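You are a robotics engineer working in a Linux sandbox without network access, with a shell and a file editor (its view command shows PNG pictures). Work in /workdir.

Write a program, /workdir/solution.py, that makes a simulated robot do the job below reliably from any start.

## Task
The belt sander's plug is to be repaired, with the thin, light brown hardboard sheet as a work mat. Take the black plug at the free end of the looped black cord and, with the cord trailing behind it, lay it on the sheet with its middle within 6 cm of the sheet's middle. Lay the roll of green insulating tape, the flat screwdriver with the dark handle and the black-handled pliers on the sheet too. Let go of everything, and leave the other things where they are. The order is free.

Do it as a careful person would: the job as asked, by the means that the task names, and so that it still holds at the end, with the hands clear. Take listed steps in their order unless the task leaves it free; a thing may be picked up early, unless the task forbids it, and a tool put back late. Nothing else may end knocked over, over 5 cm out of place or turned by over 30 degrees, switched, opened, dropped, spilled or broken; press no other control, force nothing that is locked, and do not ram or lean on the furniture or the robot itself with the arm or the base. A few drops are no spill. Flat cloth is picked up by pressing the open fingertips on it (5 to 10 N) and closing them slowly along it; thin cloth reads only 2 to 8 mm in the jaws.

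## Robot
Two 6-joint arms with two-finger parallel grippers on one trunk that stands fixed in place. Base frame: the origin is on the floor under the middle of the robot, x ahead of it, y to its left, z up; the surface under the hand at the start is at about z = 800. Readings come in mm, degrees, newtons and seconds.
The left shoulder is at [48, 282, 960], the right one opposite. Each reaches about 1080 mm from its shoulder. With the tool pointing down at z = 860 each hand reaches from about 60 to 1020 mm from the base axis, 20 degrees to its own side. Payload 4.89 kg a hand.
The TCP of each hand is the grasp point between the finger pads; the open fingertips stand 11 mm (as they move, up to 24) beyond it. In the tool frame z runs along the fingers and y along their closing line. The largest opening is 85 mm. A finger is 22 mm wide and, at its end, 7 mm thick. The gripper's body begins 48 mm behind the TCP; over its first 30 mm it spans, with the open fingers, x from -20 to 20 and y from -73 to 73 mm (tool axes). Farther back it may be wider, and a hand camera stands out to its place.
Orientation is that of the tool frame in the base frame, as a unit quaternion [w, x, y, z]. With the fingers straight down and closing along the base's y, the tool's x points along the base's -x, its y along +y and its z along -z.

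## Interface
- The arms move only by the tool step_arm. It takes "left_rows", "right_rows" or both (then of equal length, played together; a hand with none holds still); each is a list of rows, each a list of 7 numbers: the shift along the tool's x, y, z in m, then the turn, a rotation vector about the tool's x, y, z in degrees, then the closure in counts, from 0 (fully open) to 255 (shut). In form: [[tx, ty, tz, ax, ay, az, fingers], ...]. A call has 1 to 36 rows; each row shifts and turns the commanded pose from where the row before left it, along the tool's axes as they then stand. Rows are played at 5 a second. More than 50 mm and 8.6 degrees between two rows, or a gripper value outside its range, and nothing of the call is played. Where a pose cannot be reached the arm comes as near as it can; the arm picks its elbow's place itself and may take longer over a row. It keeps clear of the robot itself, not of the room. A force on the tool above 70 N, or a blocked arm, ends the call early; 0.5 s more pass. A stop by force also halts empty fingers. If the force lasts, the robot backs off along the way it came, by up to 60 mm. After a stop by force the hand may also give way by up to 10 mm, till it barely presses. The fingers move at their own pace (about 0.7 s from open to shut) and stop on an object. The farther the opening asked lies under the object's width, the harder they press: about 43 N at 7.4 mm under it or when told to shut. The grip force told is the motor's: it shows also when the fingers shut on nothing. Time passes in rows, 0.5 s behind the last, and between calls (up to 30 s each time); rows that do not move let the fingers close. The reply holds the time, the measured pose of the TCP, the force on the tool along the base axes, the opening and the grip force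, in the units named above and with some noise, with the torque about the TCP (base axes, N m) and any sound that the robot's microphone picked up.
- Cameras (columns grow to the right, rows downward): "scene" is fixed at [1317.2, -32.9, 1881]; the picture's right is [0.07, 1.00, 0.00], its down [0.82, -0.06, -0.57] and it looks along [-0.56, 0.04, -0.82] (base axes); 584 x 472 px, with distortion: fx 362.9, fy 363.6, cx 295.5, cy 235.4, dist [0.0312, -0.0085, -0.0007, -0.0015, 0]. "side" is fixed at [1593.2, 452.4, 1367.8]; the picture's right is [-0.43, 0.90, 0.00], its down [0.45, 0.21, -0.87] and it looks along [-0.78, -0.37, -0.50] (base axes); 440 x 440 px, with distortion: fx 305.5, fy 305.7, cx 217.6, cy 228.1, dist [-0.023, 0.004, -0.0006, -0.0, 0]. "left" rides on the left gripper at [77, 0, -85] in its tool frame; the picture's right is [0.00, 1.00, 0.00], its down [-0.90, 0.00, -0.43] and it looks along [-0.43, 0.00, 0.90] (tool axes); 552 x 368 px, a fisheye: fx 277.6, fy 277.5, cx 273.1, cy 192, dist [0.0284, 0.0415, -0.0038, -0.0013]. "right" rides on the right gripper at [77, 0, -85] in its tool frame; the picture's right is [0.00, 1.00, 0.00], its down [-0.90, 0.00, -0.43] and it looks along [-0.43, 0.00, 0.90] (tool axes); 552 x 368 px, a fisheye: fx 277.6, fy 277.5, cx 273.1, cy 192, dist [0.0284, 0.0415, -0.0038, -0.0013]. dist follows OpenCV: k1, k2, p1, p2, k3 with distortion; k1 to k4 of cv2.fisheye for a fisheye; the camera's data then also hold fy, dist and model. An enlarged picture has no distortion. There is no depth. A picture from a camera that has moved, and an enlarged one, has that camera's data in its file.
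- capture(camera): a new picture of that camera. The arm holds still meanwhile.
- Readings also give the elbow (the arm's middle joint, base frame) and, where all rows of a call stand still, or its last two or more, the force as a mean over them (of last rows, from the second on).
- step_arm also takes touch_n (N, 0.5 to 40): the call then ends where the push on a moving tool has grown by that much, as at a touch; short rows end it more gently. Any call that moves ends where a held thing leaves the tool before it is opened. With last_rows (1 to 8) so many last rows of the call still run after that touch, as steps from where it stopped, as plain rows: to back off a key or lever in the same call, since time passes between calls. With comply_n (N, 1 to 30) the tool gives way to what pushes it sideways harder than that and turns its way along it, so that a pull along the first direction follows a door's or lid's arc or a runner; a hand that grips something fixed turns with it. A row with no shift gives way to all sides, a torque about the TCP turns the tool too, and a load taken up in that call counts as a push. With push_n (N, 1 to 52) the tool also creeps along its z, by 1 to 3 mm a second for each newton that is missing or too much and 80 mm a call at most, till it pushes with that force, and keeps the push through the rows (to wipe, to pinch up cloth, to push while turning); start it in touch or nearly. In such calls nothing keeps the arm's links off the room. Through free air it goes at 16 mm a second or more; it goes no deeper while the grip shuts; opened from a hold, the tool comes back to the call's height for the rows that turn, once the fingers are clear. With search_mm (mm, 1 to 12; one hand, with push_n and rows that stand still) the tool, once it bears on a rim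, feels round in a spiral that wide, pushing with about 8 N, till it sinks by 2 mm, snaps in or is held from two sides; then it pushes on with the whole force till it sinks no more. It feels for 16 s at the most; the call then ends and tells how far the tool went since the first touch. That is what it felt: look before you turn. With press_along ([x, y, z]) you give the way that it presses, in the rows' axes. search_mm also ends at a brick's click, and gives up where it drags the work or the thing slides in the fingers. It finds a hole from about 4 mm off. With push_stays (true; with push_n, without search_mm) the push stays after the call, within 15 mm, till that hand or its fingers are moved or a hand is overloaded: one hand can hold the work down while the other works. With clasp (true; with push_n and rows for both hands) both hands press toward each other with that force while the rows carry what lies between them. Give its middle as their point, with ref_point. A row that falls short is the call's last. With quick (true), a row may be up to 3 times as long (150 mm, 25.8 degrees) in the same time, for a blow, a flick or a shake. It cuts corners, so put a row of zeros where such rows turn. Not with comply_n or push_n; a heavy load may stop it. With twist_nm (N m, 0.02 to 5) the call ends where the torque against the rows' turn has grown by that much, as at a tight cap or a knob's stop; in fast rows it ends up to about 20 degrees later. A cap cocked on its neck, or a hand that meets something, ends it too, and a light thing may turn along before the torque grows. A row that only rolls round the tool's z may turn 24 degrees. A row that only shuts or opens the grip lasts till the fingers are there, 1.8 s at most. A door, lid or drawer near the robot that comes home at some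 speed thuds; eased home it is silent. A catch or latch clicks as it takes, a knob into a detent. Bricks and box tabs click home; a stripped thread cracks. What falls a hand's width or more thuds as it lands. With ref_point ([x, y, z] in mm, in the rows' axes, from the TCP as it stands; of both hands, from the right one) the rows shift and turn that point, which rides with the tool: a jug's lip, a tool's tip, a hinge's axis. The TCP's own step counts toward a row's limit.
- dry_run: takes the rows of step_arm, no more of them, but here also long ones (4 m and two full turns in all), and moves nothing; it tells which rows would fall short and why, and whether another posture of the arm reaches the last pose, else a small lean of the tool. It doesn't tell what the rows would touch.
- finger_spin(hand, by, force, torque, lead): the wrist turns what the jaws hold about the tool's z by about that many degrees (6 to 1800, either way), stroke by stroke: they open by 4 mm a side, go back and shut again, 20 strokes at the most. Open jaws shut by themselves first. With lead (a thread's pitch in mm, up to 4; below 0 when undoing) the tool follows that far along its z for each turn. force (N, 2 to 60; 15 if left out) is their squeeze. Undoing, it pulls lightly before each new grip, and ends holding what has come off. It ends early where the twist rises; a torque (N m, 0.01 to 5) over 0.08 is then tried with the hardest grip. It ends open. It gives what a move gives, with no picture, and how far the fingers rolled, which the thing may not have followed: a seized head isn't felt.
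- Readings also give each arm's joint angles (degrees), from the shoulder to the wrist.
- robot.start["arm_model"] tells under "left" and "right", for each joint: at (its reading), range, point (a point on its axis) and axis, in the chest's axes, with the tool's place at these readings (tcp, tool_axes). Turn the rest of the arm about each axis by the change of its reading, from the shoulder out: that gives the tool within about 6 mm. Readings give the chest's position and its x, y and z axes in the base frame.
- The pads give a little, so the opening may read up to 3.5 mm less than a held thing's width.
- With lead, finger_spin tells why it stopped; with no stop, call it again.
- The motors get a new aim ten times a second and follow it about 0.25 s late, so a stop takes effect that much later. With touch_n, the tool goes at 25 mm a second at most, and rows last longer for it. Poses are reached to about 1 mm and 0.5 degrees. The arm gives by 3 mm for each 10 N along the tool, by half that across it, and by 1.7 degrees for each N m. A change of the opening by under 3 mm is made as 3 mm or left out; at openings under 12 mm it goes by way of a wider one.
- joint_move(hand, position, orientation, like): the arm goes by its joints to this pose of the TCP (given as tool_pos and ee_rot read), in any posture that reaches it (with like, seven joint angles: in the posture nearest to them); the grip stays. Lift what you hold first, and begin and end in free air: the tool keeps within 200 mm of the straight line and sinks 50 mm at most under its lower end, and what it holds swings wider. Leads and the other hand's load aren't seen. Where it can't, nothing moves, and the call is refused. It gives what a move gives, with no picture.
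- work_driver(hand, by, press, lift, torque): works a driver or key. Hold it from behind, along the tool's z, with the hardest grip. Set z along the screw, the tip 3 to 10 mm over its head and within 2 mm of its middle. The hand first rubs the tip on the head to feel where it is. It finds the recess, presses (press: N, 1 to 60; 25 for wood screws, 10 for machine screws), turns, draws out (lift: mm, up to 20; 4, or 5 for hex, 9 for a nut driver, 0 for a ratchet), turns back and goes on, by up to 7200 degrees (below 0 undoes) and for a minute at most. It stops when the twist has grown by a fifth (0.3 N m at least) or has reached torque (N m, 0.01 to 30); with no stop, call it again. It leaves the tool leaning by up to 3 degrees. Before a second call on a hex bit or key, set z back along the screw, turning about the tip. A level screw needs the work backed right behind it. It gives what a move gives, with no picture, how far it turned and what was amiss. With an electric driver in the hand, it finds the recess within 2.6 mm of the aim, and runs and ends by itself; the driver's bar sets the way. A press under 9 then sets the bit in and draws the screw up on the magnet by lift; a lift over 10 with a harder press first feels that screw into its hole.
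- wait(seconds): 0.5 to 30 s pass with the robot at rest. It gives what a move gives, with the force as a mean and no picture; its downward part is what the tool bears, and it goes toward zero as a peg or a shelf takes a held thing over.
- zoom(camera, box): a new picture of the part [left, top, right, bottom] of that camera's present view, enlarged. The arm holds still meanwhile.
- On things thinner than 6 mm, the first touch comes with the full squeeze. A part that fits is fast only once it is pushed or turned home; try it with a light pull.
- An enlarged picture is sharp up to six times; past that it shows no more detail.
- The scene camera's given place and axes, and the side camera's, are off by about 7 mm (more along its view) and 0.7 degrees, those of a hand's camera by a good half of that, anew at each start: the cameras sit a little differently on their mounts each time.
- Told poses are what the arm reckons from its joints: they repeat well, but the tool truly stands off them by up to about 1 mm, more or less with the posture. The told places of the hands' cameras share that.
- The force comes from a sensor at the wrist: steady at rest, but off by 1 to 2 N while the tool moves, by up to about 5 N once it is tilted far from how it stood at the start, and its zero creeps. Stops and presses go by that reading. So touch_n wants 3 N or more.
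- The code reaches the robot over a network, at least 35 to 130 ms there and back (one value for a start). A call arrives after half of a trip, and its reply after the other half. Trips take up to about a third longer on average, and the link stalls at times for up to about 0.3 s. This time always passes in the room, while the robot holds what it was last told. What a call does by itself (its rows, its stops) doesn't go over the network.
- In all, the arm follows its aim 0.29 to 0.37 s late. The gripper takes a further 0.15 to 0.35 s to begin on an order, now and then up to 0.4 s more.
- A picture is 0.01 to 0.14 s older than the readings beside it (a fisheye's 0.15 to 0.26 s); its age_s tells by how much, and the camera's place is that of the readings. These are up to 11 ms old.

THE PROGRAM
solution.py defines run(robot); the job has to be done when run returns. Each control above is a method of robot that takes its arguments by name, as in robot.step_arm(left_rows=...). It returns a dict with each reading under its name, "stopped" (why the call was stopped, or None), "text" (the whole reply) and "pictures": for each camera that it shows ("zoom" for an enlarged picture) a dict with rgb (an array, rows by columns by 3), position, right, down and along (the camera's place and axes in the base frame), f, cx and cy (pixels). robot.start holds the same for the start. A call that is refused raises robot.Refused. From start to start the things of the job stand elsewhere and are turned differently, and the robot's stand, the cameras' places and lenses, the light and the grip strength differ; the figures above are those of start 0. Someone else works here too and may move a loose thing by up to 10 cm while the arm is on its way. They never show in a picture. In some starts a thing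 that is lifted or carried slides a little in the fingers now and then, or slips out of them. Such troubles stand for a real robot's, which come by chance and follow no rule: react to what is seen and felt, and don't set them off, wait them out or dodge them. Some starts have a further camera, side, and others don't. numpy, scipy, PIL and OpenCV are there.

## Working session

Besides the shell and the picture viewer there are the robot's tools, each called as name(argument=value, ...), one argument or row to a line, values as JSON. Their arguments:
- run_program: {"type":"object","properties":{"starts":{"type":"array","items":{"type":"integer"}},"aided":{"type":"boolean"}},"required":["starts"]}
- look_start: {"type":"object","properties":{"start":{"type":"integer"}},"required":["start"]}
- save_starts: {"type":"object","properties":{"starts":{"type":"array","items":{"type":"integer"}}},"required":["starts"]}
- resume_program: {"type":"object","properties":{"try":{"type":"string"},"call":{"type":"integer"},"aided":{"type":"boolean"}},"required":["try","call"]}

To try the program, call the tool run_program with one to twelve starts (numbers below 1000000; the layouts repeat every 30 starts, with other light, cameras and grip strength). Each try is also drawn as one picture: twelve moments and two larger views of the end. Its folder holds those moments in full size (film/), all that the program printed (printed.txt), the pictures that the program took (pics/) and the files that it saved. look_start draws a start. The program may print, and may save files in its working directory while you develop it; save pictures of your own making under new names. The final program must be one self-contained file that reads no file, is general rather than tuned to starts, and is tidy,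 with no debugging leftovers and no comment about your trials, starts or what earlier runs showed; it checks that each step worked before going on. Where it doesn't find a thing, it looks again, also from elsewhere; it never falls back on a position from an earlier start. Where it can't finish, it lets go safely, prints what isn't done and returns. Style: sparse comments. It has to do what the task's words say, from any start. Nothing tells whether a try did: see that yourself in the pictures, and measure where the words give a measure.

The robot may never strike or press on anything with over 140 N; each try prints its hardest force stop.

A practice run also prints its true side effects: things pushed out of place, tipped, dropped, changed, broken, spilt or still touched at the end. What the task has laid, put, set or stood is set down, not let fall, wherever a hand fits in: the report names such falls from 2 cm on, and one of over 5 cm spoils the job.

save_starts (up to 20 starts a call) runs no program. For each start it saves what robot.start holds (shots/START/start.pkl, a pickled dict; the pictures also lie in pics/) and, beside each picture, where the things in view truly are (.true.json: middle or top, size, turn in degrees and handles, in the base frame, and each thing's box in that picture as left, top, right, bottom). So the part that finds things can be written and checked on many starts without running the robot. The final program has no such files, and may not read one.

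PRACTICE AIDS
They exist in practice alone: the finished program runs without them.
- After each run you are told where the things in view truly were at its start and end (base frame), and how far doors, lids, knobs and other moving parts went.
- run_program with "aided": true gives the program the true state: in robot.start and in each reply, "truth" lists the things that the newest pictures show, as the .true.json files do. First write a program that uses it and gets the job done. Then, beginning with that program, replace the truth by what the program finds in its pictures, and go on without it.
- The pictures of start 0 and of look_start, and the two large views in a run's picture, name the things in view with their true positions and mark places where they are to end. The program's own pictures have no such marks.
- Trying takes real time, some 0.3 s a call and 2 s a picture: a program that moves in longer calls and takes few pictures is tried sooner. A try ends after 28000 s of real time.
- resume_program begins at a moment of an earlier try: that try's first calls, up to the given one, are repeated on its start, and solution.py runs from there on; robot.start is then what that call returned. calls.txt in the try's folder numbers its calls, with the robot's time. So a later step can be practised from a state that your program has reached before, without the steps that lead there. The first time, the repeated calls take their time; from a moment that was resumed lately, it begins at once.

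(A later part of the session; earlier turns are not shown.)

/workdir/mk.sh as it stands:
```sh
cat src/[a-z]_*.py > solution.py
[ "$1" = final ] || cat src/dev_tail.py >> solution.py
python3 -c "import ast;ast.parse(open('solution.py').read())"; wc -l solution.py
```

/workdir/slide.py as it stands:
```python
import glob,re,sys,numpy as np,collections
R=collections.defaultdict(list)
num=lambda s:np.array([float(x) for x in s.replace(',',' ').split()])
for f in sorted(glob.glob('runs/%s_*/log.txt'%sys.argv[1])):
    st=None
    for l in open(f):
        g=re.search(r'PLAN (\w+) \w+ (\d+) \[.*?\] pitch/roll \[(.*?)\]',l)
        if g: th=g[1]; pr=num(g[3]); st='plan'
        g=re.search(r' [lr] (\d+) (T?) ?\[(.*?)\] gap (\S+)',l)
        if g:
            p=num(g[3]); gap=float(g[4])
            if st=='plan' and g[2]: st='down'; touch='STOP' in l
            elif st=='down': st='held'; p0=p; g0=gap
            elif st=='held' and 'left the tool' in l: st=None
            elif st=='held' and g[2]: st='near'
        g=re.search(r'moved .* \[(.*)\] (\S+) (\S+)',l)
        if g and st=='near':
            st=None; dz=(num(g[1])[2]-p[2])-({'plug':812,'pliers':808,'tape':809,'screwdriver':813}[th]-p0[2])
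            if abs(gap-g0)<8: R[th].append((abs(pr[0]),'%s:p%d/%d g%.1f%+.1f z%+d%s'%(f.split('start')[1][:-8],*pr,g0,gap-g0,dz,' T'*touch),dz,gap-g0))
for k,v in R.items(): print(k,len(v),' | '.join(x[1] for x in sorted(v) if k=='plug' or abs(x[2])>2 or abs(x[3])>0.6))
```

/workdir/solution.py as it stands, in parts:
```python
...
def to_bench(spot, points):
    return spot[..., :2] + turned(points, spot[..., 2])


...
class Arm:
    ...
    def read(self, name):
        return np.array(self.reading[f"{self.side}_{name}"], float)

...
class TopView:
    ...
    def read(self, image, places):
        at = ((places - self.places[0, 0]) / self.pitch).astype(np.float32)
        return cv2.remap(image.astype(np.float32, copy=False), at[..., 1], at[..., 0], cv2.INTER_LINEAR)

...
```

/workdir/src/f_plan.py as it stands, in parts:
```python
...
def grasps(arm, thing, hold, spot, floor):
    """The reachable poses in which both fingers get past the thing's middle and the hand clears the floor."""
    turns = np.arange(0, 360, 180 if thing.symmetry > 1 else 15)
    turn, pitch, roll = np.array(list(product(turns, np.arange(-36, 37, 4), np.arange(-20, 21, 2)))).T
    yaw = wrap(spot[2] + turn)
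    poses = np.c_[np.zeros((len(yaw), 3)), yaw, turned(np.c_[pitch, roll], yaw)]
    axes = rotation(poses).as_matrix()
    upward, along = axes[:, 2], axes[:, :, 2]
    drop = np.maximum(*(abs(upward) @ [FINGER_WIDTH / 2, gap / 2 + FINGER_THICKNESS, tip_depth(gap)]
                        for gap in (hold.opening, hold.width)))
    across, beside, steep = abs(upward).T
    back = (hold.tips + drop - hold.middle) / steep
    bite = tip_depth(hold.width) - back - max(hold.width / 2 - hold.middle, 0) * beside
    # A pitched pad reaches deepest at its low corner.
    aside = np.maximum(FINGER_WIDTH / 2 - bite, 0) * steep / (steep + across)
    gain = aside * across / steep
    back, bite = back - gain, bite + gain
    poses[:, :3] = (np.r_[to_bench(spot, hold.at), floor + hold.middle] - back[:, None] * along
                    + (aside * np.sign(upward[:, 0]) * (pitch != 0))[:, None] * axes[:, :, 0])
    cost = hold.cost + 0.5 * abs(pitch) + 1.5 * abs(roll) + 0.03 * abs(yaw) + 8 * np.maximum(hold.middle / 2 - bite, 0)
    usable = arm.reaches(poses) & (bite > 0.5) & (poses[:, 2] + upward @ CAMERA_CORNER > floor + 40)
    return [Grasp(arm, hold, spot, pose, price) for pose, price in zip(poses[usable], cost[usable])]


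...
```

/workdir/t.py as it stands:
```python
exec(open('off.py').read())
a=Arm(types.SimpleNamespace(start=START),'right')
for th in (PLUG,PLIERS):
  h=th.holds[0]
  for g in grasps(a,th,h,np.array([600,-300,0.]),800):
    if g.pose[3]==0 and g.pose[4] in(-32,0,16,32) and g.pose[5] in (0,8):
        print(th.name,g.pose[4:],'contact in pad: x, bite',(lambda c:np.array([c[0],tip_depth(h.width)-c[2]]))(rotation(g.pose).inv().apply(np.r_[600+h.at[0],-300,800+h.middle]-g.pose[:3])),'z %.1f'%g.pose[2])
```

run_program(
  starts=[25,19,6,12,61,115],
  aided=true,
)

```text
start 25: the program ran to its end; ended at 156 s after 60 calls; force stops 0; side effects: none; picture: runs/019_start25/film.png
truly, at the start (base frame, mm): belt sander plug middle [907.0, -407.0, 812.0], turned -18.0 degrees; hardboard panel middle [883.0, 194.0, 802.0], turned -100.0 degrees; insulating tape middle [600.0, 418.0, 809.0], turned -144.0 degrees; flat screwdriver middle [490.0, 326.0, 813.0], turned 79.0 degrees; pliers middle [970.0, 604.0, 808.0], turned 143.0 degrees; short mitred rail middle [584.0, 569.0, 819.0], turned -172.0 degrees; short mitred rail middle [580.0, 573.0, 806.0], turned -172.0 degrees; pencil middle [761.0, 541.0, 804.0], turned 103.0 degrees
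truly, at the end (base frame, mm): belt sander plug middle [882.0, 191.0, 816.0], turned -35.0 degrees; hardboard panel middle [883.0, 194.0, 802.0], turned -100.0 degrees; insulating tape middle [600.0, 418.0, 809.0], turned -144.0 degrees; flat screwdriver middle [490.0, 326.0, 813.0], turned 79.0 degrees; pliers middle [970.0, 604.0, 808.0], turned 143.0 degrees; knotty offcut middle [310.0, -450.0, 806.0], turned 90.0 degrees; short mitred rail middle [584.0, 569.0, 819.0], turned -172.0 degrees; short mitred rail middle [580.0, 573.0, 806.0], turned -172.0 degrees; brad nailer middle [586.0, -771.0, 826.0], turned 0.0 degrees; claw hammer middle [276.0, 663.0, 813.0], turned 90.0 degrees; nailer trigger middle [573.0, -737.0, 829.0], slid to -0.0 (shut 0.0, open 7.0); plain offcut middle [310.0, -800.0, 807.0], turned 90.0 degrees; marker cap middle [692.0, -558.0, 809.0], turned 1.0 degrees; marker pen middle [700.0, -625.0, 808.0], turned 1.0 degrees; front paper clamp middle [669.0, 710.0, 819.0], turned to -0.0 degrees (shut 0.0, open 70.0); safety tip middle [710.0, -682.0, 823.0], slid to -0.0 (shut 0.0, open 5.0)
truly, parts that move: nailer trigger slides from 0 (shut) to 7 (open) mm: -0 at the start, -0 to -0 on the way, -0 at the end; safety tip slides from 0 (shut) to 5 (open) mm: -0 at the start, -0 to -0 on the way, -0 at the end; front paper clamp turns from 0 (shut) to 70 (open) degrees: -0 at the start, -0 to -0 on the way, -0 at the end; nailer magazine slides from 0 (shut) to 140 (open) mm: 0 at the start, 0 to 0 on the way, 0 at the end
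Everything lies on the sheet.

start 19: the program ran to its end; ended at 121 s after 44 calls; force stops 0; side effects: none; picture: runs/019_start19/film.png
truly, at the start (base frame, mm): belt sander plug middle [907.0, -407.0, 812.0], turned -18.0 degrees; hardboard panel middle [869.0, 68.0, 802.0], turned 85.0 degrees; insulating tape middle [685.0, 401.0, 809.0], turned 161.0 degrees; flat screwdriver middle [493.0, 71.0, 813.0], turned 149.0 degrees; pliers middle [882.0, 447.0, 808.0], turned 14.0 degrees; short mitred rail middle [584.0, 569.0, 819.0], turned -172.0 degrees; short mitred rail middle [580.0, 573.0, 806.0], turned -172.0 degrees
truly, at the end (base frame, mm): belt sander plug middle [869.0, 70.0, 816.0], turned -23.0 degrees; hardboard panel middle [869.0, 68.0, 802.0], turned 85.0 degrees; insulating tape middle [685.0, 401.0, 809.0], turned 161.0 degrees; flat screwdriver middle [493.0, 71.0, 813.0], turned 149.0 degrees; pliers middle [882.0, 447.0, 808.0], turned 14.0 degrees; knotty offcut middle [310.0, -450.0, 806.0], turned 90.0 degrees; short mitred rail middle [584.0, 569.0, 819.0], turned -172.0 degrees; short mitred rail middle [580.0, 573.0, 806.0], turned -172.0 degrees; brad nailer middle [586.0, -771.0, 826.0], turned 0.0 degrees; claw hammer middle [276.0, 663.0, 813.0], turned 90.0 degrees; nailer trigger middle [573.0, -737.0, 829.0], slid to -0.0 (shut 0.0, open 7.0); plain offcut middle [310.0, -800.0, 807.0], turned 90.0 degrees; marker cap middle [692.0, -558.0, 809.0], turned -3.0 degrees; marker pen middle [700.0, -625.0, 808.0], turned -3.0 degrees; front paper clamp middle [669.0, 710.0, 819.0], turned to -0.0 degrees (shut 0.0, open 70.0); safety tip middle [710.0, -682.0, 823.0], slid to -0.0 (shut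 0.0, open 5.0)
truly, parts that move: nailer trigger slides from 0 (shut) to 7 (open) mm: -0 at the start, -0 to -0 on the way, -0 at the end; safety tip slides from 0 (shut) to 5 (open) mm: -0 at the start, -0 to -0 on the way, -0 at the end; front paper clamp turns from 0 (shut) to 70 (open) degrees: -0 at the start, -0 to -0 on the way, -0 at the end; nailer magazine slides from 0 (shut) to 140 (open) mm: 0 at the start, 0 to 0 on the way, 0 at the end
Everything lies on the sheet.

start 6: the program ran to its end; ended at 119 s after 43 calls; force stops 0; side effects: none; picture: runs/019_start6/film.png
truly, at the start (base frame, mm): belt sander plug middle [907.0, -357.0, 812.0], turned -18.0 degrees; hardboard panel middle [859.0, 104.0, 802.0], turned -83.0 degrees; insulating tape middle [656.0, 453.0, 809.0], turned 151.0 degrees; flat screwdriver middle [352.0, 174.0, 813.0], turned 49.0 degrees; pliers middle [947.0, 650.0, 808.0], turned 141.0 degrees; short mitred rail middle [584.0, 619.0, 819.0], turned -172.0 degrees; short mitred rail middle [580.0, 623.0, 806.0], turned -172.0 degrees; pencil middle [761.0, 591.0, 804.0], turned 103.0 degrees
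truly, at the end (base frame, mm): belt sander plug middle [860.0, 107.0, 816.0], turned -24.0 degrees; hardboard panel middle [859.0, 104.0, 802.0], turned -83.0 degrees; insulating tape middle [656.0, 453.0, 809.0], turned 151.0 degrees; flat screwdriver middle [352.0, 174.0, 813.0], turned 49.0 degrees; pliers middle [947.0, 650.0, 808.0], turned 141.0 degrees; knotty offcut middle [310.0, -400.0, 806.0], turned 90.0 degrees; short mitred rail middle [584.0, 619.0, 819.0], turned -172.0 degrees; brad nailer middle [586.0, -721.0, 826.0], turned 0.0 degrees; short mitred rail middle [580.0, 623.0, 806.0], turned -172.0 degrees; nailer trigger middle [573.0, -687.0, 829.0], slid to -0.0 (shut 0.0, open 7.0); plain offcut middle [310.0, -750.0, 807.0], turned 90.0 degrees; marker cap middle [692.0, -508.0, 809.0], turned -3.0 degrees; claw hammer middle [276.0, 713.0, 813.0], turned 90.0 degrees; marker pen middle [700.0, -575.0, 808.0], turned -4.0 degrees; safety tip middle [710.0, -632.0, 823.0], slid to -0.0 (shut 0.0, open 5.0); nailer magazine middle [663.0, -734.0, 827.0], slid to 0.0 (shut 0.0, open 140.0)
truly, parts that move: nailer trigger slides from 0 (shut) to 7 (open) mm: -0 at the start, -0 to -0 on the way, -0 at the end; safety tip slides from 0 (shut) to 5 (open) mm: -0 at the start, -0 to -0 on the way, -0 at the end; nailer magazine slides from 0 (shut) to 140 (open) mm: 0 at the start, 0 to 0 on the way, 0 at the end
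Everything lies on the sheet.

start 12: the program ran to its end; ended at 122 s after 43 calls; force stops 0; side effects: none; picture: runs/019_start12/film.png
truly, at the start (base frame, mm): belt sander plug middle [907.0, -357.0, 812.0], turned -18.0 degrees; hardboard panel middle [910.0, 157.0, 802.0], turned -89.0 degrees; insulating tape middle [693.0, 423.0, 809.0], turned -21.0 degrees; flat screwdriver middle [513.0, 86.0, 813.0], turned -140.0 degrees; pliers middle [946.0, 645.0, 808.0], turned 97.0 degrees; short mitred rail middle [584.0, 619.0, 819.0], turned -172.0 degrees; short mitred rail middle [580.0, 623.0, 806.0], turned -172.0 degrees; pencil middle [761.0, 591.0, 804.0], turned 103.0 degrees; belt sander cord middle [790.0, -431.0, 808.0]; front paper clamp middle [669.0, 760.0, 819.0], turned to -0.0 degrees (shut 0.0, open 70.0); marker cap middle [691.0, -508.0, 809.0], turned -103.0 degrees
truly, at the end (base frame, mm): belt sander plug middle [894.0, 143.0, 816.0], turned -26.0 degrees; hardboard panel middle [910.0, 157.0, 802.0], turned -89.0 degrees; insulating tape middle [693.0, 423.0, 809.0], turned -21.0 degrees; flat screwdriver middle [513.0, 86.0, 813.0], turned -140.0 degrees; pliers middle [946.0, 645.0, 808.0], turned 97.0 degrees; knotty offcut middle [310.0, -400.0, 806.0], turned 90.0 degrees; short mitred rail middle [584.0, 619.0, 819.0], turned -172.0 degrees; brad nailer middle [586.0, -721.0, 826.0], turned 0.0 degrees; short mitred rail middle [580.0, 623.0, 806.0], turned -172.0 degrees; nailer trigger middle [573.0, -687.0, 829.0], slid to -0.0 (shut 0.0, open 7.0); plain offcut middle [310.0, -750.0, 807.0], turned 90.0 degrees; marker cap middle [692.0, -508.0, 809.0], turned -3.0 degrees; claw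 hammer middle [276.0, 713.0, 813.0], turned 90.0 degrees; marker pen middle [700.0, -575.0, 808.0], turned -4.0 degrees; safety tip middle [710.0, -632.0, 823.0], slid to -0.0 (shut 0.0, open 5.0); nailer magazine middle [663.0, -734.0, 827.0], slid to 0.0 (shut 0.0, open 140.0)
truly, parts that move: front paper clamp turns from 0 (shut) to 70 (open) degrees: -0 at the start, -0 to -0 on the way, -0 at the end; nailer trigger slides from 0 (shut) to 7 (open) mm: -0 at the start, -0 to -0 on the way, -0 at the end; safety tip slides from 0 (shut) to 5 (open) mm: -0 at the start, -0 to -0 on the way, -0 at the end; nailer magazine slides from 0 (shut) to 140 (open) mm: 0 at the start, 0 to 0 on the way, 0 at the end
Everything lies on the sheet.

start 61: the program ran to its end; ended at 119 s after 43 calls; force stops 0; side effects: none; picture: runs/019_start61/film.png
truly, at the start (base frame, mm): belt sander plug middle [957.0, -457.0, 812.0], turned -18.0 degrees; hardboard panel middle [943.0, 25.0, 802.0], turned 99.0 degrees; insulating tape middle [688.0, 198.0, 809.0], turned -82.0 degrees; flat screwdriver middle [453.0, -30.0, 813.0], turned 50.0 degrees; pliers middle [994.0, 459.0, 808.0], turned 7.0 degrees; short mitred rail middle [634.0, 520.0, 819.0], turned -172.0 degrees; belt sander cord middle [840.0, -531.0, 808.0]; short mitred rail middle [630.0, 524.0, 806.0], turned -172.0 degrees; marker cap middle [741.0, -608.0, 809.0], turned -103.0 degrees
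truly, at the end (base frame, mm): belt sander plug middle [946.0, 24.0, 816.0], turned -27.0 degrees; hardboard panel middle [943.0, 25.0, 802.0], turned 99.0 degrees; insulating tape middle [688.0, 198.0, 809.0], turned -82.0 degrees; flat screwdriver middle [453.0, -30.0, 813.0], turned 50.0 degrees; pliers middle [994.0, 459.0, 808.0], turned 7.0 degrees; knotty offcut middle [360.0, -500.0, 806.0], turned 90.0 degrees; claw hammer middle [326.0, 613.0, 813.0], turned 90.0 degrees; short mitred rail middle [634.0, 520.0, 819.0], turned -172.0 degrees; short mitred rail middle [630.0, 524.0, 806.0], turned -172.0 degrees; plain offcut middle [360.0, -850.0, 807.0], turned 90.0 degrees; brad nailer middle [637.0, -821.0, 826.0], turned 0.0 degrees; nailer trigger middle [623.0, -787.0, 829.0], slid to -0.0 (shut 0.0, open 7.0); front paper clamp middle [719.0, 660.0, 819.0], turned to -0.0 degrees (shut 0.0, open 70.0)
truly, parts that move: nailer trigger slides from 0 (shut) to 7 (open) mm: -0 at the start, -0 to -0 on the way, -0 at the end; front paper clamp turns from 0 (shut) to 70 (open) degrees: -0 at the start, -0 to -0 on the way, -0 at the end; safety tip slides from 0 (shut) to 5 (open) mm: -0 at the start, -0 to -0 on the way, -0 at the end; nailer magazine slides from 0 (shut) to 140 (open) mm: 0 at the start, 0 to 0 on the way, 0 at the end
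Everything lies on the sheet.

start 115: the program ran to its end; ended at 156 s after 60 calls; force stops 0; side effects: none; picture: runs/019_start115/film.png
truly, at the start (base frame, mm): belt sander plug middle [907.0, -407.0, 812.0], turned -18.0 degrees; hardboard panel middle [883.0, 194.0, 802.0], turned -100.0 degrees; insulating tape middle [600.0, 418.0, 809.0], turned -144.0 degrees; flat screwdriver middle [490.0, 327.0, 813.0], turned 79.0 degrees; pliers middle [970.0, 604.0, 808.0], turned 143.0 degrees; short mitred rail middle [584.0, 570.0, 819.0], turned -172.0 degrees; short mitred rail middle [580.0, 574.0, 806.0], turned -172.0 degrees
truly, at the end (base frame, mm): belt sander plug middle [882.0, 193.0, 816.0], turned -34.0 degrees; hardboard panel middle [883.0, 194.0, 802.0], turned -100.0 degrees; insulating tape middle [600.0, 418.0, 809.0], turned -144.0 degrees; flat screwdriver middle [490.0, 327.0, 813.0], turned 79.0 degrees; pliers middle [970.0, 604.0, 808.0], turned 143.0 degrees; knotty offcut middle [310.0, -450.0, 806.0], turned 90.0 degrees; short mitred rail middle [584.0, 570.0, 819.0], turned -172.0 degrees; short mitred rail middle [580.0, 574.0, 806.0], turned -172.0 degrees; brad nailer middle [587.0, -771.0, 826.0], turned 0.0 degrees; claw hammer middle [276.0, 663.0, 813.0], turned 90.0 degrees; nailer trigger middle [573.0, -737.0, 829.0], slid to -0.0 (shut 0.0, open 7.0); plain offcut middle [310.0, -800.0, 807.0], turned 90.0 degrees; marker cap middle [692.0, -558.0, 809.0], turned 0.0 degrees; front paper clamp middle [669.0, 710.0, 819.0], turned to -0.0 degrees (shut 0.0, open 70.0); marker pen middle [700.0, -625.0, 808.0], turned 0.0 degrees; safety tip middle [710.0, -682.0, 823.0], slid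 to -0.0 (shut 0.0, open 5.0)
truly, parts that move: nailer trigger slides from 0 (shut) to 7 (open) mm: -0 at the start, -0 to -0 on the way, -0 at the end; safety tip slides from 0 (shut) to 5 (open) mm: -0 at the start, -0 to -0 on the way, -0 at the end; front paper clamp turns from 0 (shut) to 70 (open) degrees: -0 at the start, -0 to -0 on the way, -0 at the end; nailer magazine slides from 0 (shut) to 140 (open) mm: 0 at the start, 0 to 0 on the way, 0 at the end
Everything lies on the sheet.
```

```bash
cd /workdir; python3 slide.py 019; python3 rep.py 019; grep -h BAG runs/019_*/log.txt | tr '\n' ' '; echo; for s in 25 19 6; do sed -n '/PLAN plug/,$p' runs/019_start$s/log.txt | sed -n '5,8p' | cut -c1-120; done
```

```text
plug 8 115:p0/0 g30.8+0.0 z+3 | 25:p0/0 g30.8+0.0 z+4 | 19:p16/0 g30.7+0.0 z+0 | 6:p20/0 g30.8+0.0 z-1 | 61:p32/-2 g30.7+0.0 z+1 | 115:p-36/2 g30.8+0.0 z-2 | 12:p-36/0 g30.8+0.0 z+0 | 25:p-36/0 g30.8+0.0 z-2
start6 118.8 END plug off 3 plie -370 scre -423 tape -183 sheet moved [0. 0. 0.]
start12 121.7 END plug off 21 plie -352 scre -323 tape -84 sheet moved [0. 0. 0.]
start19 121.0 END plug off 2 plie -202 scre -311 tape -127 sheet moved [0. 0. 0.]
start25 155.8 END plug off 3 plie -237 scre -267 tape -189 sheet moved [0. 0. 0.]
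start61 119.3 END plug off 3 plie -240 scre -422 tape -95 sheet moved [0. 0. 0.]
start115 156.1 END plug off 1 plie -237 scre -267 tape -189 sheet moved [0. 0. 0.]
pliers survey 0.77/0.19 | plug high 0.44/0.28 | plug low 0.44/0.17 | plug near 0.79/0.11 | plug survey 0.48/0.30 | screwdriver survey 0.56/0.37 | sheet near 0.79/0.00 | sheet survey 0.81/0.19 | tape survey 0.85/0.03
 70.3 BAG [984.0, -592.0, 819.0] 152.7 BAG [980.0, -590.0, 819.0]  70.5 BAG [984.0, -542.0, 819.0] 118.2 BAG [980.0, -540.0, 819.0]  70.3 BAG [984.0, -592.0, 819.0] 117.6 BAG [980.0, -590.0, 819.0]  69.4 BAG [984.0, -592.0, 819.0] 152.5 BAG [980.0, -590.0, 819.0]  69.2 BAG [984.0, -542.0, 819.0] 115.5 BAG [981.0, -541.0, 819.0]  69.1 BAG [1034.0, -642.0, 819.0] 115.7 BAG [1029.0, -640.0, 819.0] 
 80.3   r 9 T [ 911. -397.  829.] gap 43.2 F [-0. -0.  0.] M [-0.03, 0.0, 0.03] 
 82.0   r 2  [ 911. -397.  829.] gap 30.8 F [-0. -0.  1.] M [0.0, -0.03, 0.02] 
 89.8   r 36  [ 928. -282. 1408.] gap 30.8 F [-1. -1. -0.] M [0.1, -0.06, -0.02] 
 89.8       moved belt sander plug [934.0, -290.0, 1389.0] -33.0 106
 79.7   r 9 T [ 913. -393.  830.] gap 43.3 F [ 0. -0.  0.] M [0.0, -0.03, 0.05] 
 81.5   r 2  [ 913. -393.  830.] gap 30.7 F [0. 0. 0.] M [-0.02, 0.01, 0.04] 
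 89.5   r 36  [ 926. -275. 1409.] gap 30.7 F [ 2. -1. -1.] M [0.06, 0.18, 0.28] 
 89.5       moved belt sander plug [933.0, -287.0, 1390.0] -34.0 108
 79.1   r 10 T [ 912. -344.  828.] gap 42.8 F [-1.  1. -0.] M [-0.11, -0.12, -0.02] 
 80.6   r 2  [ 912. -344.  828.] gap 30.8 F [-1.  1. -0.] M [-0.08, -0.17, -0.05] 
 88.5   r 36  [ 916. -232. 1410.] gap 30.8 F [-2.  2. -2.] M [-0.16, -0.29, -0.34] 
 88.5       moved belt sander plug [922.0, -243.0, 1392.0] -33.0 108
```

```bash
cd /workdir && python3 - <<'E'
p='src/f_plan.py'; s=open(p).read()
old=s[s.index("    poses[:, :3] = (np.r_"):s.index("    usable =")]
new='''    contact = np.r_[to_bench(spot, hold.at), floor + hold.middle]
    poses[:, :3] = contact - back[:, None] * along - (np.sign(pitch) * aside)[:, None] * axes[:, :, 0]
    shallow = np.maximum(hold.middle / 2 - bite, 0)
    cost = hold.cost + 0.5 * abs(pitch) + 1.5 * abs(roll) + 0.03 * abs(yaw) + 8 * shallow
'''
s=s.replace(old,new); open(p,'w').write(s)
E
python3 t.py | head -7; sh mk.sh final; cp solution.py my/final_v2.py; tail -12 solution.py
```

```text
plug [-32.   0.] contact in pad: x, bite [-3.4  7.6] z 827.4
plug [-32.   8.] contact in pad: x, bite [-5.7  5.7] z 830.0
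plug [0. 0.] contact in pad: x, bite [ 0.  10.5] z 825.1
plug [16.  0.] contact in pad: x, bite [2.5 8.5] z 827.2
plug [16.  8.] contact in pad: x, bite [5.2 6.2] z 830.0
plug [32.  0.] contact in pad: x, bite [3.4 7.6] z 827.4
plug [32.  8.] contact in pad: x, bite [5.7 5.7] z 830.0
945 solution.py
                print(f"Setback with the {left[0].name}: {setback}.")


def run(robot):
    job = Job(robot)
    for stage in (job.work, job.park):
        try:
            stage()
        except Setback as setback:
            print(f"Cannot go on: {setback}.")
    undone = [thing.name for thing in TO_LAY if thing not in job.done]
    print(f"Not laid on the sheet: {', '.join(undone)}." if undone else "Everything lies on the sheet.")
```

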